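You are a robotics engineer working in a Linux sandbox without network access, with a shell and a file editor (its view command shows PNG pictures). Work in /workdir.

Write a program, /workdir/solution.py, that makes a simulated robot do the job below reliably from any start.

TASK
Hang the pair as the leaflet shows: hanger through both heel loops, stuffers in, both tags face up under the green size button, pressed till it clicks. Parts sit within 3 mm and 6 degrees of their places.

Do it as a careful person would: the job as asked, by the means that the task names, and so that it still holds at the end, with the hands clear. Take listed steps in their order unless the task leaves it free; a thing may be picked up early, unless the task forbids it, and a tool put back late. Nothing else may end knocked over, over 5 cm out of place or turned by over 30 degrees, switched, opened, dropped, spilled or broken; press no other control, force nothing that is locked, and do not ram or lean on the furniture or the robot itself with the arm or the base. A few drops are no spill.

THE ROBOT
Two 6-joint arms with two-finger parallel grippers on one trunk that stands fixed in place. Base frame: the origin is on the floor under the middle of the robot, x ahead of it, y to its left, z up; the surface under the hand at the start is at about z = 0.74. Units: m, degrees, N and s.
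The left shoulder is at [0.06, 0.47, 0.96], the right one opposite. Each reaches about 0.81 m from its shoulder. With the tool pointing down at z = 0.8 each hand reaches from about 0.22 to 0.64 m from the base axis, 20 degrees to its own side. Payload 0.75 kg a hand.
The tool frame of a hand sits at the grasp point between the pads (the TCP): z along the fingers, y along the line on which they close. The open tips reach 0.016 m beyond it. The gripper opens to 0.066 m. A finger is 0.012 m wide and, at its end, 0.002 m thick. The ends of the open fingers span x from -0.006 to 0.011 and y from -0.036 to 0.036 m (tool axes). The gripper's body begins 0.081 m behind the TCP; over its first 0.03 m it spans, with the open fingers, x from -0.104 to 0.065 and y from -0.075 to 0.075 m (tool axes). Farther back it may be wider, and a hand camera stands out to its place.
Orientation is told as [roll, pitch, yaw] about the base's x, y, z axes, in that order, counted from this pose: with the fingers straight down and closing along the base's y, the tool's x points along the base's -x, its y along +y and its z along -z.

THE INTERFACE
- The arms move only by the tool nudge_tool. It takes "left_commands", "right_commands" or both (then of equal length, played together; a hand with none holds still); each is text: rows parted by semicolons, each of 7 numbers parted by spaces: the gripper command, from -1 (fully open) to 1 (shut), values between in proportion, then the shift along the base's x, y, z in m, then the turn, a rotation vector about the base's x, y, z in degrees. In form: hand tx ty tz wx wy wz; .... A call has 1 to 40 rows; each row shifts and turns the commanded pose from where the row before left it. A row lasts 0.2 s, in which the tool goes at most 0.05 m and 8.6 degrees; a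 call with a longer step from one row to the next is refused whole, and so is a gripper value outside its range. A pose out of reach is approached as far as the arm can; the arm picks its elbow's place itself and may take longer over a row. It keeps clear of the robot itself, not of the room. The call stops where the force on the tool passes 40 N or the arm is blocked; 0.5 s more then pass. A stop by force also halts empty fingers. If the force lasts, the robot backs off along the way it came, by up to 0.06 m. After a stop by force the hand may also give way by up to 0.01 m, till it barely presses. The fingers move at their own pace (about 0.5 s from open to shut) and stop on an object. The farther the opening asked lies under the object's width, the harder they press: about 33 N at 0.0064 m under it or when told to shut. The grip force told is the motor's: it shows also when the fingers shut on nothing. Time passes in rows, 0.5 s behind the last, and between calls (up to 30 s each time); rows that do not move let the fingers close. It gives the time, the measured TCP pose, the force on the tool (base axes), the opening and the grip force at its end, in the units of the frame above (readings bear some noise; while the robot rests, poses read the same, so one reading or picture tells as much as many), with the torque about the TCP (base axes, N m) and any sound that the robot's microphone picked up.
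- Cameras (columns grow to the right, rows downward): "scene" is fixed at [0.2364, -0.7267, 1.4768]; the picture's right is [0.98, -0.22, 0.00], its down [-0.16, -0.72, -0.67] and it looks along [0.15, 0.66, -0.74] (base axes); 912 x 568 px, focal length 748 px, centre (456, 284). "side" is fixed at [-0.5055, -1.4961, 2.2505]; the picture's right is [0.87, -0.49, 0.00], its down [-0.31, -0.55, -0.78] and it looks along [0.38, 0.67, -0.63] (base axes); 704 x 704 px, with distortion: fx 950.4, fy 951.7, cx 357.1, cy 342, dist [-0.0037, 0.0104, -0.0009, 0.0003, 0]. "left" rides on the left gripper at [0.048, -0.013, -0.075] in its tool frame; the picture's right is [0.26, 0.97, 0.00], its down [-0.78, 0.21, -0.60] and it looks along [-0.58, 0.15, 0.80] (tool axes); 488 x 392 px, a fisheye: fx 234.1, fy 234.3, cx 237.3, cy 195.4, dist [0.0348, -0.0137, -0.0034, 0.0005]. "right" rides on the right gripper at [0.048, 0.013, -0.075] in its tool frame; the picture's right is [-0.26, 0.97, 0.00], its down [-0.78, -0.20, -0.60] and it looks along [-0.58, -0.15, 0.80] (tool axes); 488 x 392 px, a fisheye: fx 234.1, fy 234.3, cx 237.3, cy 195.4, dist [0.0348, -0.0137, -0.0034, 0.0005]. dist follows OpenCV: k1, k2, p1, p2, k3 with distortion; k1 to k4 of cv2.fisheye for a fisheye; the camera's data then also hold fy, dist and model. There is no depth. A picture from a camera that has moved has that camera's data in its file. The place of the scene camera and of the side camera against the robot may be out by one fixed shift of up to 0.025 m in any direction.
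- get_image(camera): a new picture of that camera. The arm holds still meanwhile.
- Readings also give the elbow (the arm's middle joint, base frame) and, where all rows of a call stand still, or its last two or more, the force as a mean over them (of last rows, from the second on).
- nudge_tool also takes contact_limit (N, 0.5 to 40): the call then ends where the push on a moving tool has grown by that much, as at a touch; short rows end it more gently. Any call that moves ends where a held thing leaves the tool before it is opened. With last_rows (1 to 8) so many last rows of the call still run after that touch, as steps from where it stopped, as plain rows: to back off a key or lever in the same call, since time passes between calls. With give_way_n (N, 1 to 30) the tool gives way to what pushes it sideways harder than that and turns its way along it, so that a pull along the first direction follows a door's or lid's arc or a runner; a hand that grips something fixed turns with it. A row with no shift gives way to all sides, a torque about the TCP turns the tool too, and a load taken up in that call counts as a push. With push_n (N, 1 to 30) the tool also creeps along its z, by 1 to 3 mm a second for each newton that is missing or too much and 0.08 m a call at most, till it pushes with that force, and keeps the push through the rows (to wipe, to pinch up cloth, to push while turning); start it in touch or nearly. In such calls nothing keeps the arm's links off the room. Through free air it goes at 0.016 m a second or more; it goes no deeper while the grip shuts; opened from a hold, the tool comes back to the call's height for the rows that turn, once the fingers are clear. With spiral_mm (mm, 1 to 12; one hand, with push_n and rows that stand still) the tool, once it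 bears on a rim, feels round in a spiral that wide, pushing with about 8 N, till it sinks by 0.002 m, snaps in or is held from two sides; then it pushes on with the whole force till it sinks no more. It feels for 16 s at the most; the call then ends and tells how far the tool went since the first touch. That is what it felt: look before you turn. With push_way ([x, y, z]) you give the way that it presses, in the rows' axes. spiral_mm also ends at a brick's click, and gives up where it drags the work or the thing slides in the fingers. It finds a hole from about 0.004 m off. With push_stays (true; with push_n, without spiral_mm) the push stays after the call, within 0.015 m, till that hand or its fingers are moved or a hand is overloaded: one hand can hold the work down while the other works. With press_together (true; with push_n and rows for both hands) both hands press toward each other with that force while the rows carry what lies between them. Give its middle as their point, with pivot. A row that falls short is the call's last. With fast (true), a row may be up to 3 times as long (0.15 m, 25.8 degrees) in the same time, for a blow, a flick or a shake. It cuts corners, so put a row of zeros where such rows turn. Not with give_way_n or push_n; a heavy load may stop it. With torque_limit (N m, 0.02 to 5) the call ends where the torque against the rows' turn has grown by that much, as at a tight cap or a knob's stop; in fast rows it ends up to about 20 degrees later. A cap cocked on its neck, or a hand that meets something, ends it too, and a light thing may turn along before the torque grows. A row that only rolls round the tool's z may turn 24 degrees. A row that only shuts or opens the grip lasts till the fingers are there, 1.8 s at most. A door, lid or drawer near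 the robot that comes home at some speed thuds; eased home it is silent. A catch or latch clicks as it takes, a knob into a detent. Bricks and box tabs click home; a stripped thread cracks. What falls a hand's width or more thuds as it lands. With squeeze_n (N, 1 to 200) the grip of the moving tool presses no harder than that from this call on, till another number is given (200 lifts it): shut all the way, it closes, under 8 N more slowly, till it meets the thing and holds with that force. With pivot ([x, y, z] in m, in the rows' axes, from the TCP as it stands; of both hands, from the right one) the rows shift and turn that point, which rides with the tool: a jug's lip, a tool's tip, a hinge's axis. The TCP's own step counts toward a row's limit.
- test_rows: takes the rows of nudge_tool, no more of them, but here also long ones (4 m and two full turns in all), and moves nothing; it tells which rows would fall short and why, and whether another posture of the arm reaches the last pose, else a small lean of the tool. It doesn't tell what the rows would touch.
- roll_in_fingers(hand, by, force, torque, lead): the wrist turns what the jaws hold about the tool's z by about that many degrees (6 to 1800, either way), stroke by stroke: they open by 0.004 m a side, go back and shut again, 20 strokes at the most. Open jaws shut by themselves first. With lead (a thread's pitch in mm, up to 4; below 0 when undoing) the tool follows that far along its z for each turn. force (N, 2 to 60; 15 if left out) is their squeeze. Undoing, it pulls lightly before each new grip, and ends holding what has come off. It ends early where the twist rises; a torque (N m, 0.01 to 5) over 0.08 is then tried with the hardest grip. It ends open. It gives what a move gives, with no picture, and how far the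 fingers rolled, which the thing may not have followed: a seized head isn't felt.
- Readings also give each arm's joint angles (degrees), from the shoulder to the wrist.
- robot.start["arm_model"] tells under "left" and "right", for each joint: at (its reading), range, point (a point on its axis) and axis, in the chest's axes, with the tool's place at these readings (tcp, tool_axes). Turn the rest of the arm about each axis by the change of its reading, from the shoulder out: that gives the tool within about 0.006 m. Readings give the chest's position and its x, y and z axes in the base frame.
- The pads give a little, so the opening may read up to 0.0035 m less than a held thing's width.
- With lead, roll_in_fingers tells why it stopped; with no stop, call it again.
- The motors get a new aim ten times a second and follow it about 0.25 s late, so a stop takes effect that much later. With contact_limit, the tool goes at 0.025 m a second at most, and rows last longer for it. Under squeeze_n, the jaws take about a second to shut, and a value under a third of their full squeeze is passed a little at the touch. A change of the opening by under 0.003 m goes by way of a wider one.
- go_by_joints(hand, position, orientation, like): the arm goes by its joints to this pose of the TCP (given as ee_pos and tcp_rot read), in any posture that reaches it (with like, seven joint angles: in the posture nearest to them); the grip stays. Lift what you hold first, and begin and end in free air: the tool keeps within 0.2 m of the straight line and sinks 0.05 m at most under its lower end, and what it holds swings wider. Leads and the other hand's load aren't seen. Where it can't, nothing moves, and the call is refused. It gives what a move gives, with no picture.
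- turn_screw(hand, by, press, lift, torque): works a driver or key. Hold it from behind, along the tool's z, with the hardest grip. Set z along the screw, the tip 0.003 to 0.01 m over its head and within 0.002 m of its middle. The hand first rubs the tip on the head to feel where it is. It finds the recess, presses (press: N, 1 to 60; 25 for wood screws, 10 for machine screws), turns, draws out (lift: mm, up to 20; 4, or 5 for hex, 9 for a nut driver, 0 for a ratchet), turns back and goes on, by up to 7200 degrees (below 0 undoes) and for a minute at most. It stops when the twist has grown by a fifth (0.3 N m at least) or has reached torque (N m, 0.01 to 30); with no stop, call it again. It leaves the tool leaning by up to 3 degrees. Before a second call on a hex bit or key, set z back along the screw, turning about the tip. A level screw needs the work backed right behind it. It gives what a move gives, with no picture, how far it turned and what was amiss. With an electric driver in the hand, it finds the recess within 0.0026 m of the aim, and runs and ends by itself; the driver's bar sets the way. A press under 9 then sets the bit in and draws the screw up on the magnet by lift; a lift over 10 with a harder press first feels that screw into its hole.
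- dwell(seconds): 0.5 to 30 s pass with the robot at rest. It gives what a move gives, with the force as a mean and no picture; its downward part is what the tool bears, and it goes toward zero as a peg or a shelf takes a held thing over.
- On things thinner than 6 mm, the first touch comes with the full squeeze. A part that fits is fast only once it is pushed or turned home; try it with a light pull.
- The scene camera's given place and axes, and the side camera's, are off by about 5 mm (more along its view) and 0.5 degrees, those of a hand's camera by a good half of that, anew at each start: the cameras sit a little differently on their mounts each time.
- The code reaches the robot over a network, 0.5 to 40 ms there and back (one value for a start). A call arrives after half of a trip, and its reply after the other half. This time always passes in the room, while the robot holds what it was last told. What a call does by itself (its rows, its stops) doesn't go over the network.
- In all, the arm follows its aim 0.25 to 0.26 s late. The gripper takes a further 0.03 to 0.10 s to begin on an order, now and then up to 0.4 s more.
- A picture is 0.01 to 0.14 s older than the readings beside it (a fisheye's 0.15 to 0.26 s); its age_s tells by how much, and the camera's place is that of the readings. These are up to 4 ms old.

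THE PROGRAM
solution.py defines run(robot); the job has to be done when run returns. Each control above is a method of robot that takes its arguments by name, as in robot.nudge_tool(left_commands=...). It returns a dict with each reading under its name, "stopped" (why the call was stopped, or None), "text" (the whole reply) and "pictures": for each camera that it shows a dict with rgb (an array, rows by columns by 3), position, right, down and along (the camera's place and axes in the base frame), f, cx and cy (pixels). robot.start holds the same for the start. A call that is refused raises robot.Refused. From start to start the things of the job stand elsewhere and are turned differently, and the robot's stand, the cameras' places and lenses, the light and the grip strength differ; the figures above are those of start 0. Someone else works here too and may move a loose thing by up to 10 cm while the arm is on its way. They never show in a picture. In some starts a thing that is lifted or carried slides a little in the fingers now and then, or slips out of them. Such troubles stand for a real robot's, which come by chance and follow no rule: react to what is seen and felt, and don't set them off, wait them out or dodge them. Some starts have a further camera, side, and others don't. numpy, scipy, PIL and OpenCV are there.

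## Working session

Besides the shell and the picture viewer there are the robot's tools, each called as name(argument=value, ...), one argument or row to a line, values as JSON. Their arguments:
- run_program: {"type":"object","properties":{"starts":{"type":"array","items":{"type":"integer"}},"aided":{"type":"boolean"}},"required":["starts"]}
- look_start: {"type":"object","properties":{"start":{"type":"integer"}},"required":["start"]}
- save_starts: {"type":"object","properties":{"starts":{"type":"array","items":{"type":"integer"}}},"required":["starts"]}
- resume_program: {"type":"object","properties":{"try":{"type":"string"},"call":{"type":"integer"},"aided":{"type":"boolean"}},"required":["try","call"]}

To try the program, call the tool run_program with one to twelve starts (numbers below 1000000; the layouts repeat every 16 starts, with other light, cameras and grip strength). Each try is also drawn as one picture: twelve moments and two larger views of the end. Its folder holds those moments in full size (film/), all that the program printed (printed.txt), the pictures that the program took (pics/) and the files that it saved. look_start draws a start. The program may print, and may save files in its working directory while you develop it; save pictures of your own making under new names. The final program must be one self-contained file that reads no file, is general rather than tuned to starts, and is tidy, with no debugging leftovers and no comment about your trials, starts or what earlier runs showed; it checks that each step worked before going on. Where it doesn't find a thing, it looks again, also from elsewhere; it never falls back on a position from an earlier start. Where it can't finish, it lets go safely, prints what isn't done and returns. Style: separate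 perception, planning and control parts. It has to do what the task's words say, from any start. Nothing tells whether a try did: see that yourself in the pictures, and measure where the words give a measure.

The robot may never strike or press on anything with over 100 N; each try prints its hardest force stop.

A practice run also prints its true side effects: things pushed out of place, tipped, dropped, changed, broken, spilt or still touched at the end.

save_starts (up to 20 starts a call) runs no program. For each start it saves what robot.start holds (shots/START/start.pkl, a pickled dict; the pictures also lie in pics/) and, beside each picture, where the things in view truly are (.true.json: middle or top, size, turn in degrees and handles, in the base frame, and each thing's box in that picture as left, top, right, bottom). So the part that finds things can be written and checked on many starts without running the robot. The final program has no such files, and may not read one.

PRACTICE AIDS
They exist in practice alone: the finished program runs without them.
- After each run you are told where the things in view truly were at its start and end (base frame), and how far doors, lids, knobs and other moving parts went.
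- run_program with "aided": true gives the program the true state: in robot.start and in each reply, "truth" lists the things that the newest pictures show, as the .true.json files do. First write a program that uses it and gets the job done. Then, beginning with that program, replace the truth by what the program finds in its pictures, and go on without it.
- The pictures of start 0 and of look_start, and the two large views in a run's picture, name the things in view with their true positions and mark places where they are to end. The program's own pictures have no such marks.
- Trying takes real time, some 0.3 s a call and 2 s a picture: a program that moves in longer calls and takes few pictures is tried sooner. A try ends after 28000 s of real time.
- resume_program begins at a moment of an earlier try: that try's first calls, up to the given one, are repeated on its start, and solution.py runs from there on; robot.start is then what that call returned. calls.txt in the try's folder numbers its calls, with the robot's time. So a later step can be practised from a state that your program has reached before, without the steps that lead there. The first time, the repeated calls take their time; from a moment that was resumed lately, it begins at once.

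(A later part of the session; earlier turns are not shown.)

```bash
cd /workdir; cat src/40_belief.py src/50_eyes.py
```

```text
# ======================================================================================
# Perception: one Gaussian estimate of arms, cameras and things
# ======================================================================================

def sigmas(shift, turn):
    """Six standard deviations from millimetres and degrees, each one number or three."""
    return np.r_[np.broadcast_to(shift, 3) * MM, np.broadcast_to(turn, 3) * DEG]


def carry(pose):
    """Maps the twist of a frame, in its own axes, to that of a frame fixed to it at this pose."""
    return np.kron(np.eye(2), pose[:3, :3].T) @ lever(pose[:3, 3])


def spread_about(pivot, sigma):
    """The covariance of a frame's twist, from deviations about a pivot pose given in that frame."""
    matrix = carry(inverse(pivot))
    return matrix @ np.diag(np.square(sigma)) @ matrix.T


class Belief:
    """An error-state Kalman filter over frames; each frame owns six of its slots."""

    def __init__(self):
        self.frames = []
        self.covariance = np.zeros((0, 0))

    def add(self, item, sigma):
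        size = len(self.covariance)
        self.covariance = np.pad(self.covariance, (0, 6))
        self.covariance[size:, size:] = np.diag(np.square(sigma))
        self.frames.append(item)
        return slice(size, size + 6)

    def spread(self, rows):
        return rows @ self.covariance @ rows.T

    def observe(self, rows, information, pull, noise):
        """Takes in evidence on the twist rows @ error, which is itself off by the noise."""
        cross = self.covariance @ rows.T
        gain = cross @ np.linalg.inv(np.eye(len(rows)) + information @ (rows @ cross + noise))
        self.covariance = self.covariance - gain @ information @ cross.T
        self.covariance = (self.covariance + self.covariance.T) / 2
        error = gain @ pull
        for item in self.frames:
            item.correct(error[item.slots])

    def fade(self, slots, keep, sigma):
        """Scales what is known of some slots by keep and adds fresh noise."""
        keep = np.broadcast_to(keep, 6)
        self.covariance[slots] *= keep[:, None]
        self.covariance[:, slots] *= keep
        self.covariance[slots, slots] += np.diag(np.square(sigma))


class Frame:
    """A pose relative to a parent (None for the room), with its error in its own axes."""

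    def __init__(self, belief, local, sigma, parent=None):
        self.belief, self.local, self.parent = belief, local, parent
        self.slots = belief.add(self, sigma)

    @property
    def pose(self):
        return self.local if self.parent is None else self.parent.pose @ self.local

    def correct(self, error):
        self.local = self.local @ frame(error[:3], rot(error[3:]))

    def rows(self):
        """The frame's twist for each slot of the belief."""
        rows = np.zeros((6, len(self.belief.covariance)))
        rows[:, self.slots] = np.eye(6)
        return rows if self.parent is None else rows + carry(self.local) @ self.parent.rows()

    def rows_from(self, other):
        """The same for its twist against another frame."""
        if other is None:
            return self.rows()
        return self.rows() - carry(inverse(other.pose) @ self.pose) @ other.rows()

    def loosen(self, spread):
        self.belief.covariance[self.slots, self.slots] += spread

    def reset(self, local, sigma, parent=None):
        self.local, self.parent = local, parent
        self.belief.fade(self.slots, 0.0, sigma)

    def attach(self, parent):
        """From now on the frame moves with this parent."""
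        change = np.eye(len(self.belief.covariance))
        change[self.slots] = self.rows_from(parent)
        self.belief.covariance = self.belief.spread(change)
        self.local = self.pose if parent is None else inverse(parent.pose) @ self.pose
        self.parent = parent


class Joints(Frame):
    """The tool's pose by the joint readings and the estimated offsets of the joints."""

    def __init__(self, belief, linkage, readings):
        super().__init__(belief, None, np.array([1.0, 1.2, 1.5, 3.0, 3.0, 3.0]) * DEG)
        self.linkage, self.readings, self.offsets = linkage, readings, np.zeros(6)

    @property
    def pose(self):
        return self.linkage.forward(self.readings + self.offsets)

    def correct(self, error):
        self.offsets = self.offsets + error

    def rows(self):
        rows = np.zeros((6, len(self.belief.covariance)))
        rows[:, self.slots] = (np.kron(np.eye(2), self.pose[:3, :3].T)
                               @ self.linkage.jacobian(self.readings + self.offsets))
        return rows


class Tool(Frame):
    """A hand's true pose: that of its joints, and a small error that changes with the posture."""

    SIGMA = sigmas(1.6, 0.45)

    def __init__(self, belief, hand, reply):
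        self.hand, self.linkage = hand, Linkage(hand)
        self.joints = Joints(belief, self.linkage, self.linkage.solve(read_pose(reply, hand)))
        super().__init__(belief, np.eye(4), self.SIGMA, self.joints)
        self.gap = reply[hand + "_finger_gap"]
        self.camera = Frame(belief, camera_mount(hand), sigmas(3.0, 0.25), self)
        self.told_mount = inverse(read_pose(reply, hand)) @ Picture(reply["pictures"][hand]).told_pose
        self.finger_fits = 0

    def read(self, pose):
        """Takes a new reading of the tool's pose."""
        readings = self.linkage.solve(pose)
        keep = math.exp(-np.linalg.norm(readings - self.joints.readings) / (60 * DEG))
        self.joints.readings = readings
        self.local = frame(keep * self.local[:3, 3], rot(keep * rotvec(self.local[:3, :3])))
        self.belief.fade(self.slots, keep, self.SIGMA * math.sqrt(1 - keep * keep))

    def readings_for(self, poses):
        """What the joints will read when the tool truly is at these poses."""
        return self.linkage.solve(poses @ inverse(self.local)) - self.joints.offsets

    def pose_at(self, readings):
        return self.linkage.forward(readings + self.joints.offsets) @ self.local

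    def fingers(self, meshes):
        """The fingers as bodies in the tool frame."""
        return [(mesh, frame((0, side * self.gap / 2, 0))) for mesh, side in zip(meshes, (-1, 1))]


class Thing(Frame):
    """A part in the room.  It is `found` while the pictures bear its pose out."""

    def __init__(self, belief, kind):
        super().__init__(belief, np.eye(4), np.zeros(6))
        self.kind, self.found, self.leftness = kind, False, 0.0

    @property
    def name(self):
        return self.kind.name

    @property
    def held(self):
        return isinstance(self.parent, Tool)

    @property
    def middle(self):
        return apply(self.pose, self.kind.mesh.centre)

    def leeway(self):
        """The covariance of what may happen to it between two looks: a slide or a push."""
        if self.held:
            return spread_about(inverse(self.local) @ frame(FINGERTIP), sigmas((3, 0.8, 3), (2, 5, 2)))
        return spread_about(frame(self.kind.mesh.centre), sigmas((5, 5, 0.5), (0.8, 0.8, 6)))

    def stand(self, parent, height, sigma):
        """The thing now lies level at this height over its parent (or the floor)."""
        self.attach(parent)
        self.local = flat(*self.local[:2, 3], height, yaw_of(self.local))
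        self.belief.fade(self.slots, [1, 1, 0, 0, 0, 1], sigma)


# ======================================================================================
# Perception: keeping the estimate up to date
# ======================================================================================

TABLE = flat(0, 0, TABLE_Z)
GOOD_MATCH, SURE_MATCH = 0.27, 0.45


@dataclass
class Sighting:
    """A fit, with how it bears on the belief and the noise that comes on top of it."""
    fit: EdgeFit
    rows: np.ndarray
    noise: np.ndarray

    @property
    def good(self):
        return self.fit.merit > GOOD_MATCH and self.fit.surprise < 30

    @property
    def hidden(self):
        return self.fit.count < EdgeFit.FEWEST

    @property
    def refuted(self):
        """Whether much of the thing should show, and does not."""
        return self.fit.score + 1.2 / math.sqrt(self.fit.count + 1) < 0.36


class Scene:
    """All that is known of the robot and the things."""

    def __init__(self, start):
        self.belief = Belief()
        self.tools = {hand: Tool(self.belief, hand, start) for hand in HANDS}
        self.cameras = {hand: tool.camera for hand, tool in self.tools.items()}
        for name, data in start["pictures"].items():
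            if name not in HANDS:
                self.cameras[name] = Frame(self.belief, Picture(data).told_pose, sigmas(14, 0.6))
        kinds = [JIG, REST, LEFT_SHOE, RIGHT_SHOE, HANGER, KRAFT_TAG, BARCODE_TAG, STUFFER, STUFFER, BUTTON]
        self.things = [Thing(self.belief, kind) for kind in kinds + OTHER_BUTTONS]
        for kind, pose in ON_REST.items():
            self.one(kind).reset(pose, sigmas((1.5, 1.5, 0.3), (0.3, 0.3, 2)), self.one(REST))
        self.table = TableMap()
        self.pictures = {}

    def one(self, kind):
        return self.all(kind)[0]

    def all(self, kind):
        return [thing for thing in self.things if thing.kind is kind]

    def robot_bodies(self, camera):
        """The robot's own parts that may hide something from a camera, in the room's frame."""
        bodies = [(DECK, np.eye(4))]
        for hand, tool in self.tools.items():
            bodies += [(mesh, tool.pose @ pose) for mesh, pose in tool.fingers(FINGER_MASKS)]
            if hand != camera:
                elbow, wrist, axes, _ = tool.linkage.chain(tool.joints.readings + tool.joints.offsets)
                limbs = [tube(np.array(ends) / MM, 50, "unknown", axes[1])
                         for ends in ((tool.linkage.shoulder - 0.12 * UP, tool.linkage.shoulder),
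                                      (tool.linkage.shoulder, elbow), (elbow, wrist))]
                bodies += [(HAND, tool.pose), (Mesh(limbs), np.eye(4))]
        return bodies

    def view(self, camera, without=()):
        picture, into = self.pictures[camera], inverse(self.cameras[camera].pose)
        bodies = [(thing.kind.mesh, thing.pose) for thing in self.things if thing.found and thing not in without]
        return View(picture, into @ TABLE, [(mesh, into @ pose) for mesh, pose in bodies + self.robot_bodies(camera)])

    def match(self, camera, view, item, mesh, roughness, leeway=0.0):
        """Fits a frame's mesh to a picture, starting from the estimate."""
        eye = self.cameras[camera]
        rows, guess = item.rows_from(eye), inverse(eye.pose) @ item.pose
        reach = np.linalg.norm(apply(guess, mesh.centre))
        noise = spread_about(frame(mesh.centre), np.repeat([0.5 * roughness + 0.001 * reach,
                                                            0.4 * roughness / mesh.radius + 0.1 * DEG], 3))
        fit = EdgeFit(view, mesh, guess, self.belief.spread(rows) + noise + leeway, roughness).search().refine()
        return Sighting(fit, rows, noise)

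    def accept(self, sighting):
        if sighting.good:
            self.belief.observe(sighting.rows, sighting.fit.information, sighting.fit.pull, sighting.noise)
        return sighting

    def sight(self, camera, thing, may_have_moved=False):
        """Corrects the estimate by what a camera's last picture shows of a thing."""
        view, kind = self.view(camera, [thing]), thing.kind
        steady = self.match(camera, view, thing, kind.mesh, kind.roughness)
        if may_have_moved and not steady.hidden or steady.refuted and thing.kind is not JIG:
            moved = self.match(camera, view, thing, kind.mesh, kind.roughness, thing.leeway())
            gain = moved.fit.merit - steady.fit.merit
            if moved.good and (gain > 0.04 or gain > -0.01 and steady.fit.surprise > 16):
                thing.loosen(thing.leeway())
                return self.accept(moved)
        return self.accept(steady)

    def sight_fingers(self, hand):
        """Finds where the camera sits on its hand from the outline of the open fingers."""
        tool = self.tools[hand]
        mesh = Mesh([mesh.placed(pose) for mesh, pose in tool.fingers(FINGERS)])
        backdrop = frame((0, 0, 0.3), rot_x(math.pi) @ rot_y(0.3))
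        view = View(self.pictures[hand], backdrop, [])
        tool.finger_fits += self.accept(self.match(hand, view, tool, mesh, 0.15 * MM)).good

    def take_in(self, camera, picture, watched=()):
        """Corrects the estimate by a new picture.  Returns the sighting of each thing tried;
        the watched things are those that may have moved."""
        self.pictures[camera] = picture
        if camera in HANDS:
            tool = self.tools[camera]
            tool.read(picture.told_pose @ inverse(tool.told_mount))
            if tool.finger_fits < 5 and not self.load_of(tool) and tool.gap > 0.015:
                self.sight_fingers(camera)
        into = inverse(self.cameras[camera].pose)

        def size(thing):
            """How large the thing looks; zero if it is out of the picture."""
            middle = apply(into, thing.middle)
            angle = thing.kind.mesh.radius / np.linalg.norm(middle)
            return angle * (middle[2] > 0 and picture.shows(picture.project(middle[None]), -angle * picture.focal[0])[0])

        least = 0.06 if camera in HANDS else 0.0
        things = [thing for thing in self.things if thing.found and (thing in watched or size(thing) > least)]
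        things.sort(key=lambda thing: (not thing.held, thing in watched, -size(thing)))
        return {thing: self.sight(camera, thing, thing in watched) for thing in things}

    def weigh_side(self, camera, shoe):
        """Adds what a picture tells of whether a shoe is the left one, and names both shoes anew."""
        view = self.view(camera, [shoe])
        left, right = (self.match(camera, view, shoe, kind.mesh, kind.roughness, 0.1 * shoe.leeway()).fit
                       for kind in SHOES)
        if max(left.merit, right.merit) > GOOD_MATCH:
            shoe.leftness += (left.score - right.score) * min(left.count, right.count)
        shoes = sorted(self.all(LEFT_SHOE) + self.all(RIGHT_SHOE), key=lambda thing: -thing.leftness)
        for thing, kind in zip(shoes, SHOES):
            thing.kind = kind

    def load_of(self, tool):
        return next((thing for thing in self.things if thing.parent is tool), None)

    def riders(self, thing):
        """The things that lie on this one, directly or on each other."""
        direct = [other for other in self.things if other.parent is thing]
        return direct + [rider for other in direct for rider in self.riders(other)]

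    def lose(self, thing):
        for lost in [thing] + self.riders(thing):
            lost.found = False

    def discover(self, thing, cameras):
        """Looks for a thing anywhere on the table in the last pictures of these cameras."""
        self.lose(thing)
        mesh = Mesh([part.kind.mesh.placed(inverse(thing.pose) @ part.pose)
                     for part in [thing] + self.riders(thing)])
        best = None
        for name in cameras:
            picture, camera = self.pictures[name], self.cameras[name].pose
            view = self.view(name)
            for spot in colour_spots(picture, camera, label_materials(view, camera), thing.kind, 3):
                fit = fit_at_spot(view, camera, thing.kind, mesh, spot)
                pose = camera @ fit.pose
                if fit.merit > (best[0] if best else GOOD_MATCH) and self.has_room(mesh, pose):
                    best = fit.merit, name, pose
                if best and best[0] > SURE_MATCH:
                    break
            if best and best[0] > SURE_MATCH:
                break
        if not best:
            return False
        _, name, pose = best
        thing.reset(inverse(self.cameras[name].pose) @ pose, sigmas(3, 3), self.cameras[name])
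        thing.attach(None)
        self.set_on_table(thing)
        for found in [thing] + self.riders(thing):
            found.found = True
        for name in [name] + [other for other in cameras if other != name]:
            for found in [thing] + self.riders(thing):
                self.sight(name, found)
        return True

    def has_room(self, mesh, pose):
        """Whether no other thing stands in the middle of this place."""
        middle = apply(pose, mesh.centre)
        for other in self.things:
            corners = other.kind.mesh.vertices[:, :2]
            inside = apply(inverse(other.pose), middle)[:2]
            if other.found and not other.held and np.all((inside > corners.min(0)) & (inside < corners.max(0))):
                return False
        return True

    def set_on_table(self, thing):
        """Takes in that the thing stands level on the table."""
        pose = thing.pose
        twist = inverse(pose) @ flat(*pose[:2, 3], TABLE_Z, yaw_of(pose))
        information = np.diag([0, 0, 1, 1, 1, 0] / sigmas(0.2, 0.15) ** 2)
        thing.loosen(np.diag(sigmas(1, 0.5) ** 2))
        self.belief.observe(thing.rows(), information, information @ np.r_[twist[:3, 3], rotvec(twist[:3, :3])],
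                            np.zeros((6, 6)))

    def map_table(self, camera):
        picture, pose = self.pictures[camera], self.cameras[camera].pose
        self.table.add(picture, pose, label_materials(self.view(camera), pose))
```

```bash
cd /workdir; cat src/25_parts.py; cat dev/debug.py
```

```text
# ======================================================================================
# Models: the parts (millimetres)
# ======================================================================================

def finger_mesh(side, material, grow=0.0):
    """One finger in the tool frame, with its tip at y = 0."""
    sections = [(15.0, -1.4, 8.7, 0.0, 1.4), (-38.3, -20.7, 19.2, 5.4, 24.8),
                (-46.1, -23.5, 26.2, 6.2, 26.3), (-50.2, -25.0, 27.5, 6.6, 26.3),
                (-58.6, -28.1, 24.0, 7.4, 26.3)]
    rings = [level([(back - grow, side * (inner - grow)), (front + grow, side * (inner - grow)),
                    (front + grow, side * (outer + grow)), (back - grow, side * (outer + grow))], z)
             for z, back, front, inner, outer in sections]
    rings[0][:, 2] += grow
    return Mesh([loft(rings, material), box(-24, 26, side * 3, side * 26, -90, -53, "unknown")])


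def hand_mesh():
    """The gripper's body, camera and wrist in the tool frame."""
    return Mesh([box(-104, 40, -75, 75, -125, -81, "unknown"),
                 box(30, 66, -35, 35, -110, -73, "unknown"),
                 box(-45, 45, -40, 40, -235, -125, "unknown")])


def jig_mesh():
    """Origin on the table under the middle of the pins, x toward the shoes."""
    base = [(-92, -60), (-2.4, -60), (-2.4, 60), (-92, 60)]
    lofts = [loft([level(base, 0), level(base, 5.3)], ["unknown", "table", "metal"]),
             box(-71.6, -12.6, -19.4, 19.4, 5.3, 62, "blue"),
             box(-82, 6.7, -24, 24, 62, 70, "white")]
    for side in (-1, 1):
        lofts += [box(-41, -15.3, side * 24.2, side * 50, 62, 74, "white"),
                  turned(0, side * 13, [(2.6, 70.01), (2.6, 78), (1.2, 81)], "steel", 10)]
    return Mesh(lofts)


def hanger_mesh():
    """Origin under the plate between its holes, x toward the bar."""
    plate = np.array([(17, 0), (17, 13), (17, 22.1), (8, 22.1), (3, 22.1), (-6, 22.1), (-9.3, 17.4),
                      (-12.7, 12.8), (-16, 8.1), (-16, 0), (-3.5, 0), (3.5, 0)])
    hole = np.roll(oval(0, 13, 3.15, size=12), 1, axis=0)
    hook = [(-56 - 13 * math.sin(a), 13 * math.cos(a) - 13) for a in np.linspace(0, math.pi, 9)]
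    lofts = [prism(mirrored([(-16, 8.1), (-38, 8.1), (-44, 2.5)]), 0, 4, "black"),
             tube([(18, -60, 2), (18, 60, 2)], 1.9, "black"),
             tube(level([(-43, 0)] + hook + [(-50.2, -26)], 2), 1.9, "black", size=6),
             turned(-28.1, 0, [(3.4, 4), (3.4, 14.4), (2.4, 17)], "black", 10)]
    for side in (-1, 1):
        lofts += [pierced(plate * (1, side), hole * (1, side), 0, 4, "black"),
                  turned(18, side * 60, [(1.9, 0.7), (1.9, 6.2)], "black", 8)]
    return Mesh(lofts)


def tag_mesh(material):
    """Origin under the hole, the tail toward -x."""
    outline = mirrored([(9.2, 4), (9.2, 17.8), (7, 20), (0, 20), (-12, 20), (-46.7, 20), (-48.9, 17.8)])
    lofts = [pierced(outline, oval(0, 0, 4.3, size=14), 0, 1, material)]
    if material == "kraft":
        lofts.append(prism(oval(-24.8, 0, 13.3, size=20), 1, 1.05, "print"))
    else:
        lofts.append(box(-31, -21, -13.5, 13.5, 1, 1.05, "steel"))
    return Mesh(lofts)


def rest_mesh():
    """The board with the pedestals of the tags and the hanger."""
    return Mesh([box(-39.8, 39.8, -130, 130, 0, 7.7, "wood"), box(-20, 20, -45, -25, 7.7, 22, "wood"),
                 box(-20, 20, -110, -90, 7.7, 22, "wood"), box(-36, 30, 57, 73, 7.7, 22, "wood")])


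def button_mesh(side, top):
    return Mesh([turned(0, 0, [(9.3, 0), (9.3, 15.4), (8.5, 16)], [side, side, top, top])])


def stuffer_mesh():
    """Origin under the middle, x along the longer width."""
    profile = [(3.5, 0), (0, 4.2), (0, 57), (1.3, 61.3), (4.9, 64)]
    return Mesh([loft([level(oval(0, 0, 19.8 - inset, 15.4 - inset, 2.38, 20), z)
                       for inset, z in profile], "pulp")])


# The left shoe's skin: rings from the sole up over the collar and down to the insole.  A row
# holds a ring's Fourier terms: x in cos 0..3, sin 1..2; y in sin 1..4, cos 0..2; z in cos 0..4.
SHOE_X = [(88.5, 83.1, 1.4, -1.5, -0.5, -0.3), (86.7, 84.0, 1.7, 1.0, -1.3, -0.1),
          (88.3, 82.4, -0.2, 0.3, -0.6, 0.1), (86.2, 77.9, -0.3, 2.1, -1.1, 0.3),
          (69.3, 67.1, 2.4, -1.7, -0.5, 0.3), (57.2, 48.0, -1.1, 0.6, 0.4, -0.1),
          (47.2, 38.0, 0.6, -2.0, 0.0, -0.4), (44.4, 37.1, -0.8, -1.6, -0.9, -0.3),
          (42.7, 34.4, 0.8, -1.1, 0.2, -0.2), (44.9, 30.0, 2.3, 0.9, 0.1, 0.3),
          (48.0, 31.5, 0.0, -1.5, 0.0, 0.0)]
SHOE_Y = [(32.7, 6.1, 5.7, -1.6, -1.0, 0.7, 0.8), (38.3, 2.5, 7.1, -1.7, 0.2, -0.4, -1.2),
          (36.1, 2.0, 6.6, -2.2, 0.3, -0.6, -1.1), (34.9, 1.1, 5.0, -2.9, 0.0, -0.3, -1.6),
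          (34.1, 3.5, 5.7, 1.0, 0.3, 0.2, -1.1), (29.8, 2.1, 7.9, 0.8, 0.1, -0.1, -0.2),
          (28.1, -0.7, 0.8, -0.6, 0.2, 0.2, 0.2), (28.5, 0.5, 1.1, 0.2, -0.1, 0.3, -0.1),
          (23.3, 1.4, 1.1, 0.2, -0.1, -0.2, 0.3), (21.2, 0.9, 2.2, 0.4, -0.3, 0.0, -0.2),
          (21.6, 0.0, 2.4, 0.0, 0.0, 0.0, 0.0)]
SHOE_Z = [(3.2, 4.6, 1.6, 0.2, 0.2), (5.7, 2.3, 2.9, 1.8, 1.0), (19.5, -2.5, 3.1, 1.2, 0.1),
          (30.2, -3.0, 7.8, -2.8, -2.7), (39.4, 2.1, 3.7, 0.0, 0.4), (60.8, -1.6, -2.0, -2.4, 0.8),
          (66.6, 5.0, 7.2, -1.3, -2.0), (68.5, 6.9, 9.5, 1.0, -1.7), (73.7, 3.7, 7.1, 1.4, -1.3),
          (69.6, 4.3, 8.1, 0.9, -0.7), (20.0, 0.0, 0.0, 0.0, 0.0)]
SHOE_LOOP = [(4.9, 43.6), (4.1, 60.6), (-3.5, 67.6), (-6.4, 70.4), (-7.1, 77.0), (-2.6, 82.2),
             (3.4, 81.6), (6.6, 77.4), (7.7, 69.6), (8.4, 58.1)]
SHOE_STRAP = [(93.0, -30.5, 35.2), (92.6, -30.6, 60.3), (93.7, -18.1, 73.2), (96.6, 0.9, 75.1),
              (94.2, 20.6, 71.5), (91.6, 32.2, 59.2), (91.9, 34.9, 37.1)]


def shoe_mesh(side):
    """Origin on the table under the heel loop, x toward the toe; side is 1 for the left shoe."""
    size = 28
    angles = np.outer(np.arange(5), np.arange(size)) * 2 * math.pi / size
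    cos, sin = np.cos(angles), np.sin(angles)
    rings = np.stack([SHOE_X @ np.r_[cos[:4], sin[1:3]], side * (SHOE_Y @ np.r_[sin[1:], cos[:3]]),
                      SHOE_Z @ cos], axis=-1)

    def heel(width, rear, front, border=1):
        return [rear if k < width else "unknown" if k < width + border else front
                for k in np.abs(np.arange(size) + 0.5 - size / 2)]

    collar = heel(10, "purple", "cloth")
    skin = loft(rings, ["unknown", "sole", "sole", heel(4, "purple", "cloth", 3), "cloth", "cloth", "cloth",
                        collar, collar, collar, heel(10, "lining", "unknown"), "lining"])
    path = np.array(SHOE_LOOP)
    out = unit(np.gradient(path, axis=0)) @ [[0, 0.5], [-0.5, 0]]
    loop = loft([[(a[0], -4.8, a[1]), (a[0], 4.8, a[1]), (b[0], 4.8, b[1]), (b[0], -4.8, b[1])]
                 for a, b in zip(path + out, path - out)], "cloth")
    path = np.array(SHOE_STRAP) * (1, side, 1)
    out = unit((path - (0, 0, 30)) * (0, 1, 1))
    half = 9 * ((1, 0, 0) - 0.38 * out * np.maximum(out[:, 2:], 0.3))
    strap = loft(np.stack([path - half, path + half, path + half - 5 * out, path - half - 5 * out], 1), "cloth")
    return Mesh([skin, loop, strap])


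@dataclass(eq=False)
class Kind:
    """A sort of thing: its shape, the materials to look for, the turn after which it looks the
    same, and how far the shape may be off the real one."""
    name: str
    mesh: Mesh
    colours: tuple
    period: float = 2 * math.pi
    roughness: float = 0.25 * MM
    skin: np.ndarray = field(init=False)
    hull: np.ndarray = field(init=False)

    def __post_init__(self):
        self.skin = self.mesh.surface(1.5 * MM)
        self.hull = self.mesh.surface(max(4 * MM, self.mesh.radius / 12))


ROUND = 1e-6
JIG = Kind("jig", jig_mesh(), ("blue", "white", "metal"), roughness=0.35 * MM)
REST = Kind("rest", rest_mesh(), ("wood", "kraft"), roughness=0.5 * MM)
HANGER = Kind("hanger", hanger_mesh(), ("black",))
KRAFT_TAG = Kind("kraft tag", tag_mesh("kraft"), ("kraft",))
BARCODE_TAG = Kind("barcode tag", tag_mesh("white"), ("white",))
LEFT_SHOE = Kind("left shoe", shoe_mesh(1), ("cloth", "purple", "lining"), roughness=0.5 * MM)
RIGHT_SHOE = Kind("right shoe", shoe_mesh(-1), ("cloth", "purple", "lining"), roughness=0.5 * MM)
STUFFER = Kind("stuffer", stuffer_mesh(), ("pulp",), period=math.pi)
BUTTON = Kind("green button", button_mesh("green", "lit green"), ("green", "lit green"), period=ROUND)
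OTHER_BUTTONS = [Kind(colour + " button", button_mesh(colour, colour), (colour,), period=ROUND)
                 for colour in ("yellow", "red")]
SHOES = (LEFT_SHOE, RIGHT_SHOE)

FINGERS = [finger_mesh(side, "black") for side in (-1, 1)]
FINGER_MASKS = [finger_mesh(side, "unknown", grow=0.5) for side in (-1, 1)]
HAND = hand_mesh()

# The robot's own deck, which overhangs the table.
DECK_EDGE, DECK_TOP = 0.18, 0.835
DECK = Mesh([box(-200, DECK_EDGE / MM, -600, 600, 785, DECK_TOP / MM, "unknown")])


def place(x, y, z, yaw=0):
    """A level pose given in millimetres and degrees."""
    return flat(x * MM, y * MM, z * MM, yaw * DEG)


# Where the rest offers its parts.
ON_REST = {HANGER: place(17.1, 65, 22), KRAFT_TAG: place(20, -35.3, 22), BARCODE_TAG: place(20, -100.3, 22)}




# ---------------- development hooks (not part of the final file) ----------------
import pickle as _pk, time as _tm, traceback as _tb, sys as _sys
np.set_printoptions(suppress=True, linewidth=200, precision=2)
_LOG = open('log.txt', 'w') if __name__ != 'sol' else None
_ST = {'clock': 0.0, 'pic': 0, 'call': 0, 'truth': None}
_KINDS = {k.name: k for k in [v for v in list(globals().values()) if isinstance(v, Kind)] + OTHER_BUTTONS}
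def _log(*a):
    print('%6.1f' % _ST['clock'], *a, file=_LOG, flush=True)
class _Proxy:
    def __init__(s, r): s.r = r; s.start = r.start; s.Refused = r.Refused
    def nudge_tool(s, **k):
        rep = s.r.nudge_tool(**k); _ST['clock'] = rep['clock']; _ST['call'] += 1; _ST['last'] = rep
        extra = [l for l in rep['text'].split('\n') if not l.startswith(('left', 'right', 'clock', 'chest', 'taken'))]
        if extra or rep['stopped']: _log('   TEXT', rep['stopped'], extra)
        return rep
    def go_by_joints(s, **k):
        _ST['call'] += 1; return s.r.go_by_joints(**k)
    def get_image(s, **k):
        rep = s.r.get_image(**k); _ST['pic'] += 1; _ST['call'] += 1; _ST['data'] = rep['pictures'][k['camera']]; _ST['truth'] = rep.get('truth'); return rep
def _state(sc):
    fr = sc.belief.frames
    return dict(cov=np.float32(sc.belief.covariance) if False else sc.belief.covariance.copy(), frames=[dict(local=f.local, parent=fr.index(f.parent) if f.parent is not None else None,
        **{k: getattr(f, k) for k in ('readings', 'offsets', 'gap', 'found', 'leftness', 'finger_fits', 'told_mount') if hasattr(f, k)}, kind=f.kind.name if hasattr(f, 'kind') else None) for f in fr],
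        bare=np.packbits(sc.table.bare), strange=np.packbits(sc.table.strange), cams=list(sc.cameras))
def _wrap(cls, name):
    def deco(fn):
        old = getattr(cls, name)
        setattr(cls, name, lambda s, *a, **k: fn(old, s, *a, **k))
    return deco
_CEN = {'light blue trainer': 82.3, 'studded hanger': -25.7, 'kraft tag': -19.9, 'barcode tag': -19.9}
if _LOG:
    os.makedirs('st', exist_ok=True)
    @_wrap(Job, 'look')
    def _(old, s, camera, *watched):
        before = _state(s.scene); t0 = _tm.process_time(); out = old(s, camera, *watched); d = dict(_ST['data'])
        d['rgb'] = cv2.imencode('.png', d['rgb'])[1]
        _pk.dump(dict(before=before, after=_state(s.scene), camera=camera, data=d, truth=_ST['truth'], watched=[s.scene.things.index(t) for t in watched]), open('st/%03d.pkl' % _ST['pic'], 'wb'))
        _log('  pic', _ST['pic'], 'call', _ST['call'], camera, '%.1fs' % (_tm.process_time() - t0), ' '.join('%s%s:%.2f/%d/%.0f%s' % ('*' * (t in watched), t.name[:3], x.fit.merit, x.fit.count, x.fit.surprise, '' if x.good else '!!' if x.refuted else '!') for t, x in out.items() if x.fit.count or t in watched))
        for t in watched:
            if t.held:
                g = s.__dict__.get('_grasp'); e = twist_between(inverse(g.pose), t.local); tip = FINGERTIP - t.local[:3, 3]
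                _log('     in hand', (e[:3] + np.cross(e[3:], tip)) / MM, e[3:] / DEG, 'gap %.1f' % (t.parent.gap / MM))
        return out
    @_wrap(Arm, 'follow')
    def _(old, s, path, learn=True):
        q0 = s.readings
        try: old(s, path, learn)
        finally:
            e = twist_between(s.tool.pose_at(path[-1]), s.tool.pose); m = twist_between(s.tool.pose_at(q0), s.tool.pose_at(path[-1]))
            _log('    mv', s.hand[0], 'n%d %.1fmm' % (len(path), np.linalg.norm(m[:3]) / MM), 'err', np.round(e[:3] / MM, 1), np.round(e[3:] / DEG, 1), 'dq', np.clip((path[-1] - q0) / DEG, -9, 9), 'qe', (s.readings - path[-1]) / DEG, 'trim', s.trim[:, 1:3].ravel() / DEG, 'F', _ST['last'][s.hand + '_contact_force'])
    @_wrap(Arm, 'push_down')
    def _(old, s, f):
        p = s.tool.pose; old(s, f); e = twist_between(p, s.tool.pose); _log('    push', f, e[:3] / MM, e[3:] / DEG, _ST['last'][s.hand + '_contact_force'])
    @_wrap(Arm, 'shut')
    def _(old, s, f):
        old(s, f); _log('  shut', f, 'gap %.1f' % (s.tool.gap / MM), _ST['last'][s.hand + '_gripper_force'])
    @_wrap(Job, 'steer')
    def _(old, s, arm, aim, *a):
        try: old(s, arm, aim, *a)
        finally: e = twist_between(aim(), arm.tool.pose); _log('   steered', e[:3] / MM, e[3:] / DEG)
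    @_wrap(Job, 'carry_out')
    def _(old, s, c, step):
        T = c.grasp.pose; s._grasp = c.grasp
        msg = 'CARRY %s %s %s tip %s lean %.0f%s roll %.0f cost %.1f from %s %.0f to %s %.0f call %d' % (c.thing.name, c.tool.hand, 'final' if c.final else 'aside', np.round(apply(T, FINGERTIP) / MM), math.degrees(math.acos(min(1, -T[2, 2]))), 'c' if T[2, 0] < -1e-3 else 'b', math.degrees(math.asin(T[2, 1])), c.cost, np.round(c.thing.pose[:3, 3] / MM), yaw_of(c.thing.pose) / DEG, np.round(c.goal.pose[:3, 3] / MM), yaw_of(c.goal.pose) / DEG, _ST['call'])
        _log(msg)
        try: old(s, c, step)
        except Setback as e: _log('SETBACK', e); raise
        m = c.goal.miss(c.thing); _log('PLACED', c.thing.name, '%.1f mm %.1f %.1f deg' % (m[0] / MM, m[1] / DEG, m[2] / DEG), (inverse(c.goal.pose) @ c.thing.pose)[:3, 3] / MM)
    @_wrap(Scene, 'discover')
    def _(old, s, thing, cams):
        r = old(s, thing, cams); _log('  discover', thing.name, cams, r, np.round(thing.pose[:3, 3] / MM), '%.0f' % (yaw_of(thing.pose) / DEG), 'tilt %.0f' % (tilt_of(thing.pose) / DEG)); return r
    _run = run
    def run(robot):
        try: _run(_Proxy(robot))
        except Exception: _log('EXC', _tb.format_exc()); print(_tb.format_exc()[-300:])
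        _log('END cpu %.0f pics %d calls %d' % (_tm.process_time(), _ST['pic'], _ST['call']))
```

```bash
cd /workdir; echo == 0; awk '$1>=417' runs/016_start0/log.txt | cut -c1-230 | head -70
```

```text
== 0
 417.3     mv r n7 56.0mm err [0.5 0.2 1.6] [ 0.2 -0.2  0.2] dq [ 0.   -4.69 -2.84  0.03  7.53 -0.08] qe [-0.01 -0.21  0.08 -0.06 -0.14 -0.16] trim [-0.02 -0.12 -0.01  0.09] F [2.2, 2.1, -0.3]
 417.3   pic 74 call 178 right 0.3s lef:0.48/260/1 han:0.62/239/10 jig:0.45/260/3 res:0.12/34/2! stu:0.10/22/0! *rig:0.47/249/3
 417.3 PLACED right shoe 0.3 mm 0.5 0.4 deg [-0.37 -0.31  0.05]
 417.3   pic 75 call 179 scene 0.3s res:0.51/23/0 rig:0.54/260/1 lef:0.61/129/0 jig:0.75/260/0 han:0.74/155/3 stu:0.48/74/0 stu:0.55/72/0
 417.3 CARRY stuffer right final tip [ 0.  0. 52.] lean 10b roll 0 cost 1.8 from [ 331. -180.  740.] 138 to [403. -10. 758.] -179 call 179
 424.2     mv r n20 120.2mm err [ 0.2 -0.4  0.8] [-0.  -0.2 -0.1] dq [ 5.97 -9.    9.   -9.   -9.    9.  ] qe [ 0.04 -0.17  0.11 -0.25 -0.03  0.26] trim [ 0.01 -0.13  0.07  0.06] F [4.2, 5.5, 0.1]
 424.2   pic 76 call 181 right 0.2s rig:0.58/250/1 jig:0.71/226/2 han:0.79/108/0 lef:0.61/68/0 res:-0.27/4/0! stu:0.31/101/2 *stu:0.65/97/1
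 426.8     mv r n6 32.2mm err [-0.6  0.1 -0.8] [-0.2  0.2 -0.1] dq [ 0.12  3.58  1.66 -0.34 -5.34  0.32] qe [ 0.06  0.17 -0.1   0.07  0.18  0.08] trim [-0.02 -0.12 -0.01  0.09] F [0.0, 0.5, -2.7]
 426.8   pic 77 call 183 right 0.2s rig:0.56/195/3 jig:0.70/220/4 han:0.78/83/0 lef:-0.19/9/0! stu:0.29/109/2 *stu:0.65/125/1
 426.8    steered [ 0.71 -0.13 -0.82] [-0.16 -0.18 -0.42]
 428.9     mv r n4 19.2mm err [-0.4  0.7  0.1] [-0.   0.   0.2] dq [-0.02  2.28  0.8  -0.29 -3.14  0.28] qe [ 0.1   0.04 -0.09  0.01  0.08 -0.15] trim [-0.02 -0.11 -0.03  0.11] F [2.2, 4.2, -2.4]
 428.9   pic 78 call 185 right 0.2s rig:0.55/182/3 jig:0.65/221/4 han:0.78/67/0 stu:0.28/76/0 *stu:0.51/149/2
 428.9    steered [0.66 0.63 0.08] [-0.02 -0.13 -0.55]
 430.8   shut 12 gap 30.0 9.4
 430.8   pic 79 call 187 right 0.3s *stu:0.56/113/1 rig:0.55/191/5 jig:0.65/196/3 han:0.74/56/1 stu:0.28/83/1
 430.8      in hand [-0.66  0.22 -0.28] [-0.2  -0.25 -0.96] gap 30.0
 433.0     mv r n3 25.0mm err [0.5 0.2 0.4] [ 0.3 -0.3  0.1] dq [ 0.   -3.09 -0.88  0.73  3.87 -1.15] qe [-0.   -0.17  0.19 -0.15 -0.39  0.11] trim [ 0.05 -0.17 -0.01  0.1 ] F [1.0, 1.9, -0.9]
 433.0   pic 80 call 189 right 0.2s *stu:0.64/112/2 rig:0.55/229/1 jig:0.68/203/3 han:0.79/77/0 lef:0.48/43/1 stu:0.32/112/1
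 433.0      in hand [-0.69  0.2  -0.31] [-0.25  0.   -1.59] gap 30.0
 440.4     mv r n29 192.6mm err [ 1.2  0.3 -0.2] [ 0.1 -0.1  0.2] dq [ 3.93  9.   -9.    4.55  9.   -9.  ] qe [-0.09  0.1  -0.13  0.02 -0.17 -0.27] trim [ 0.04 -0.15 -0.05  0.14] F [10.9, 14.8, 3.3]
 440.4   pic 81 call 191 right 0.3s *stu:0.59/107/1 lef:0.56/182/1 rig:0.44/260/2 han:0.39/18/2 res:0.29/53/5 jig:0.60/100/0
 440.4      in hand [-0.86  0.13 -0.22] [-0.38  0.17 -1.52] gap 30.0
 442.8     mv r n5 25.1mm err [-0.1 -0.1  1.1] [0.1 0.  0.2] dq [ 0.09  1.25  2.5  -0.09 -3.31  0.67] qe [-0.02 -0.15  0.06  0.08  0.01 -0.22] trim [ 0.06 -0.16  0.01  0.12] F [-0.2, 1.6, -1.0]
 442.8   pic 82 call 193 right 0.2s *stu:0.58/111/0 lef:0.50/167/3 rig:0.41/260/2 han:0.62/22/1 jig:0.52/117/1 res:0.29/50/1
 442.8      in hand [-0.85  0.11 -0.27] [-0.42  0.09 -1.45] gap 30.0
 444.2     mv r n1 1.6mm err [-0.3  0.1  0.7] [-0.  -0.1 -0. ] dq [ 0.03  0.    0.    0.34  0.2  -0.05] qe [ 0.05 -0.07  0.01 -0.08  0.05  0.08] trim [ 0.06 -0.16  0.01  0.12] F [3.4, 4.8, 0.5]
 444.2   pic 83 call 195 right 0.3s *stu:0.59/113/0 lef:0.50/166/2 rig:0.40/260/3 han:0.60/19/2 jig:0.53/114/3 res:0.25/52/1!
 444.2      in hand [-0.87  0.1  -0.25] [-0.44  0.06 -1.41] gap 30.0
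 445.6     mv r n1 1.8mm err [ 0.3 -1.2  0.8] [-0.1  0.1 -0.1] dq [ 0.16  0.17  0.   -0.23 -0.02  0.09] qe [-0.09 -0.09  0.01  0.02  0.24 -0.01] trim [ 0.07 -0.16  0.06  0.12] F [-9.5, -15.4, -5.1]
 446.7     mv r n1 0.9mm err [-0.   0.4  1.1] [ 0.1 -0.   0. ] dq [-0.05  0.    0.    0.3  -0.22 -0.22] qe [ 0.02 -0.04 -0.12  0.03  0.08 -0.02] trim [ 0.07 -0.16  0.06  0.12] F [1.8, 2.6, -1.2]
 447.8     mv r n1 1.8mm err [ 1.  -0.5 -1.2] [-0.2  0.1 -0.1] dq [ 0.12  0.19  0.   -0.34 -0.    0.24] qe [-0.09  0.28 -0.29 -0.05  0.21  0.01] trim [ 0.03 -0.16 -0.07  0.12] F [-1.8, -2.0, -2.3]
 449.0     mv r n1 1.6mm err [ 0.4 -0.1 -1.1] [ 0.  -0.   0.1] dq [ 0.09 -0.13  0.    0.06  0.06 -0.04] qe [-0.04  0.06  0.11  0.01 -0.2  -0.12] trim [ 0.01 -0.16 -0.08  0.12] F [-5.0, -6.8, -3.9]
 450.1     mv r n1 0.9mm err [1.3 0.  0.1] [ 0.2 -0.2  0. ] dq [ 0.22  0.    0.   -0.42  0.07  0.43] qe [-0.1  -0.07  0.12 -0.05 -0.36 -0.08] trim [ 0.01 -0.16 -0.08  0.12] F [8.1, 9.2, -0.1]
 451.2     mv r n1 1.4mm err [ 0.2 -0.3  0. ] [-0.1  0.  -0. ] dq [0.1  0.   0.   0.04 0.26 0.09] qe [-0.02  0.07 -0.13 -0.04  0.18 -0.02] trim [ 0.01 -0.16 -0.08  0.12] F [3.0, 5.3, -0.4]
 451.2   pic 84 call 202 right 0.2s *stu:0.58/112/0 lef:0.50/167/2 rig:0.41/260/2 han:0.60/32/1 jig:0.47/124/1 res:0.33/50/1
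 451.2      in hand [-0.86  0.09 -0.27] [-0.46  0.04 -1.34] gap 30.0
 452.6     mv r n1 1.2mm err [ 0.6 -0.5  1.8] [ 0.  -0.1 -0.1] dq [0.11 0.   0.   0.04 0.01 0.  ] qe [-0.06 -0.15 -0.05 -0.06  0.13  0.07] trim [ 0.01 -0.16 -0.08  0.12] F [-1.6, -3.6, -1.2]
 453.7     mv r n1 0.4mm err [-0.7  0.8  0.7] [ 0.1 -0.1  0.4] dq [-0.24  0.    0.    0.72 -0.04 -0.55] qe [ 0.1  -0.08  0.02  0.   -0.06 -0.27] trim [ 0.01 -0.16 -0.08  0.12] F [4.9, 7.1, 0.7]
 454.8     mv r n1 1.5mm err [0.3 0.4 0.4] [-0.  -0.  -0.1] dq [-0.01  0.13  0.   -0.22  0.03  0.43] qe [ 0.01  0.12 -0.3  -0.03  0.2   0.12] trim [-0.01 -0.16 -0.13  0.12] F [1.7, 1.9, -1.0]
 454.8   pic 85 call 206 right 0.2s *stu:0.58/111/0 lef:0.51/166/6 rig:0.40/260/4 han:0.57/21/0 jig:0.54/109/1 res:0.29/50/1
 454.8      in hand [-0.86  0.09 -0.31] [-0.47  0.03 -1.31] gap 30.0
 454.8    steered [1.92 1.72 0.35] [-0.33  0.2  -0.22]
 454.8 SETBACK the right hand does not get to its place
 454.8 EXC Traceback (most recent call last):
  File "solution.py", line 2160, in do
    self.advance(step)
    ~~~~~~~~~~~~^^^^^^
  File "solution.py", line 2153, in advance
    self.carry_out(carry, step)
    ~~~~~~~~~~~~~~^^^^^^^^^^^^^
  File "solution.py", line 2202, in <lambda>
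    setattr(cls, name, lambda s, *a, **k: fn(old, s, *a, **k))
                                          ~~^^^^^^^^^^^^^^^^^
  File "solution.py", line 2240, in _
    try: old(s, c, step)
         ~~~^^^^^^^^^^^^
  File "solution.py", line 2123, in carry_out
    self.put(arm, carry.thing, carry.goal)
    ~~~~~~~~^^^^^^^^^^^^^^^^^^^^^^^^^^^^^^
  File "solution.py", line 2094, in put
    self.steer(arm, aim(shift), (1.0 if goal.base else 1.8) * MM, check, spot)
    ~~~~~~~~~~^^^^^^^^^^^^^^^^^^^^^^^^^^^^^^^^^^^^^^^^^^^^^^^^^^^^^^^^^^^^^^^^
  File "solution.py", line 2202, in <lambda>
    setattr(cls, name, lambda s, *a, **k: fn(old, s, *a, **k))
                                          ~~^^^^^^^^^^^^^^^^^
  File "solution.py", line 2233, in _
    try: old(s, arm, aim, *a)
         ~~~^^^^^^^^^^^^^^^^^
  File "solution.py", line 2030, in steer
    raise Setback("the %s hand does not get to its place" % arm.hand)
```

```bash
cd /workdir; echo == 1; awk '$1>=249' runs/016_start1/log.txt | cut -c1-230 | tail -48 | head -34; echo == 8;  cut -c1-230 runs/016_start8/log.txt | tail -52 | head -36
```

```text
== 1
 315.5   pic 64 call 205 right 0.2s *stu:0.58/99/0 lef:0.42/199/6 rig:0.52/163/3 han:0.60/95/1 jig:0.51/186/2 res:0.34/142/0 bar:0.63/32/0
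 315.5      in hand [-0.92 -0.   -0.33] [0.42 0.98 0.15] gap 29.5
 316.9     mv r n1 0.7mm err [-0.   0.6  0.8] [ 0.2 -0.1 -0. ] dq [-0.06  0.    0.    0.4  -0.06 -0.14] qe [ 0.04 -0.13  0.12 -0.03 -0.22  0.15] trim [-0.02  0.33 -0.16  0.48] F [5.9, 9.4, 0.0]
 318.0     mv r n1 1.4mm err [ 0.1 -1.4  0.3] [-0.2  0.2  0. ] dq [ 0.16  0.17  0.   -0.51  0.12  0.3 ] qe [-0.11 -0.15  0.19  0.11  0.13 -0.23] trim [-0.    0.33 -0.09  0.48] F [-4.8, -8.4, -2.1]
 319.2     mv r n1 1.2mm err [-0.1 -0.1  0.4] [-0.1  0.1  0.1] dq [-0.    0.    0.    0.18 -0.31  0.  ] qe [-0.02  0.02 -0.13  0.09  0.19 -0.16] trim [-0.    0.33 -0.09  0.48] F [0.7, -0.1, -2.1]
 319.2   pic 65 call 209 right 0.2s *stu:0.58/98/0 lef:0.43/198/5 rig:0.52/164/2 han:0.60/95/1 jig:0.51/173/2 res:0.33/142/0 bar:0.63/32/0
 319.2      in hand [-0.91 -0.01 -0.35] [0.43 0.98 0.21] gap 29.5
 319.2    steered [ 1.44 -0.15  0.76] [-0.6   0.65 -0.12]
 320.9     mv r n2 9.4mm err [1.7 0.7 6.5] [ 0.3 -0.7  0. ] dq [ 0.19 -0.2   2.37 -0.65 -2.86  1.12] qe [ 0.03 -0.6   0.04 -0.46 -0.06  0.17] trim [-0.    0.33 -0.09  0.48] F [12.0, 18.7, 5.9]
 322.1     mv r n1 6.8mm err [1.7 0.7 6.5] [ 0.3 -0.6  0.1] dq [-0.03  0.59  0.    0.46  0.01 -0.16] qe [-0.   -0.57 -0.05 -0.32  0.03 -0.04] trim [-0.    0.33 -0.09  0.48] F [-2.7, -4.8, 0.9]
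 323.2     mv r n1 6.8mm err [1.8 0.8 6.5] [ 0.4 -0.6  0.3] dq [0.   0.6  0.   0.33 0.01 0.03] qe [-0.03 -0.66  0.12 -0.26 -0.2  -0.17] trim [-0.    0.33 -0.09  0.48] F [-2.8, -3.4, 2.3]
 323.2   pic 66 call 213 right 0.3s *stu:0.56/90/0 lef:0.42/187/3 rig:0.51/153/2 han:0.60/97/1 jig:0.49/168/2 res:0.35/140/1 bar:0.64/25/0
 323.2      in hand [-0.91 -0.01 -0.44] [0.43 0.97 0.27] gap 29.5
 323.2 SETBACK the stuffer does not go home
 323.2 EXC Traceback (most recent call last):
  File "solution.py", line 2160, in do
    self.advance(step)
    ~~~~~~~~~~~~^^^^^^
  File "solution.py", line 2153, in advance
    self.carry_out(carry, step)
    ~~~~~~~~~~~~~~^^^^^^^^^^^^^
  File "solution.py", line 2202, in <lambda>
    setattr(cls, name, lambda s, *a, **k: fn(old, s, *a, **k))
                                          ~~^^^^^^^^^^^^^^^^^
  File "solution.py", line 2240, in _
    try: old(s, c, step)
         ~~~^^^^^^^^^^^^
  File "solution.py", line 2123, in carry_out
    self.put(arm, carry.thing, carry.goal)
    ~~~~~~~~^^^^^^^^^^^^^^^^^^^^^^^^^^^^^^
  File "solution.py", line 2100, in put
    raise Setback("the %s does not go home" % thing.name)
<run_path>.Setback: the stuffer does not go home
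During handling of the above exception, another exception occurred:
== 8
         ~~~^^^^^^^^^^^^
  File "solution.py", line 2123, in carry_out
    self.put(arm, carry.thing, carry.goal)
    ~~~~~~~~^^^^^^^^^^^^^^^^^^^^^^^^^^^^^^
  File "solution.py", line 2094, in put
    self.steer(arm, aim(shift), (1.0 if goal.base else 1.8) * MM, check, spot)
    ~~~~~~~~~~^^^^^^^^^^^^^^^^^^^^^^^^^^^^^^^^^^^^^^^^^^^^^^^^^^^^^^^^^^^^^^^^
  File "solution.py", line 2202, in <lambda>
    setattr(cls, name, lambda s, *a, **k: fn(old, s, *a, **k))
                                          ~~^^^^^^^^^^^^^^^^^
  File "solution.py", line 2233, in _
    try: old(s, arm, aim, *a)
         ~~~^^^^^^^^^^^^^^^^^
  File "solution.py", line 2025, in steer
    arm.reach(aim(), 0.8 * tolerance, spot)
    ~~~~~~~~~^^^^^^^^^^^^^^^^^^^^^^^^^^^^^^
  File "solution.py", line 1896, in reach
    self.follow([self.readings + self._fine_step(self.tool.readings_for(pose), spot)], learn)
    ~~~~~~~~~~~^^^^^^^^^^^^^^^^^^^^^^^^^^^^^^^^^^^^^^^^^^^^^^^^^^^^^^^^^^^^^^^^^^^^^^^^^^^^^^
  File "solution.py", line 2202, in <lambda>
    setattr(cls, name, lambda s, *a, **k: fn(old, s, *a, **k))
                                          ~~^^^^^^^^^^^^^^^^^
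  File "solution.py", line 2221, in _
    try: old(s, path, learn)
         ~~~^^^^^^^^^^^^^^^^
  File "solution.py", line 1858, in follow
    self._send(commands + ([commands[-1]] if way[1] else [commands[-1] - self.WIGGLE]) + [rest])
    ~~~~~~~~~~^^^^^^^^^^^^^^^^^^^^^^^^^^^^^^^^^^^^^^^^^^^^^^^^^^^^^^^^^^^^^^^^^^^^^^^^^^^^^^^^^^
  File "solution.py", line 1843, in _send
    self._take_in(self.robot.nudge_tool(**{self.hand + "_commands": text}, **options))
    ~~~~~~~~~~~~~^^^^^^^^^^^^^^^^^^^^^^^^^^^^^^^^^^^^^^^^^^^^^^^^^^^^^^^^^^^^^^^^^^^^^
  File "solution.py", line 1822, in _take_in
    raise Setback("the %s arm was stopped: %s" % (self.hand, reply["stopped"]))
<run_path>.Setback: the left arm was stopped: stopped in row 3 (left hand): the force on the tool passed its limit at 40 N (the readings are from after the stop); the commanded pose is now the measured one

During handling of the above exception, another exception occurred:
```

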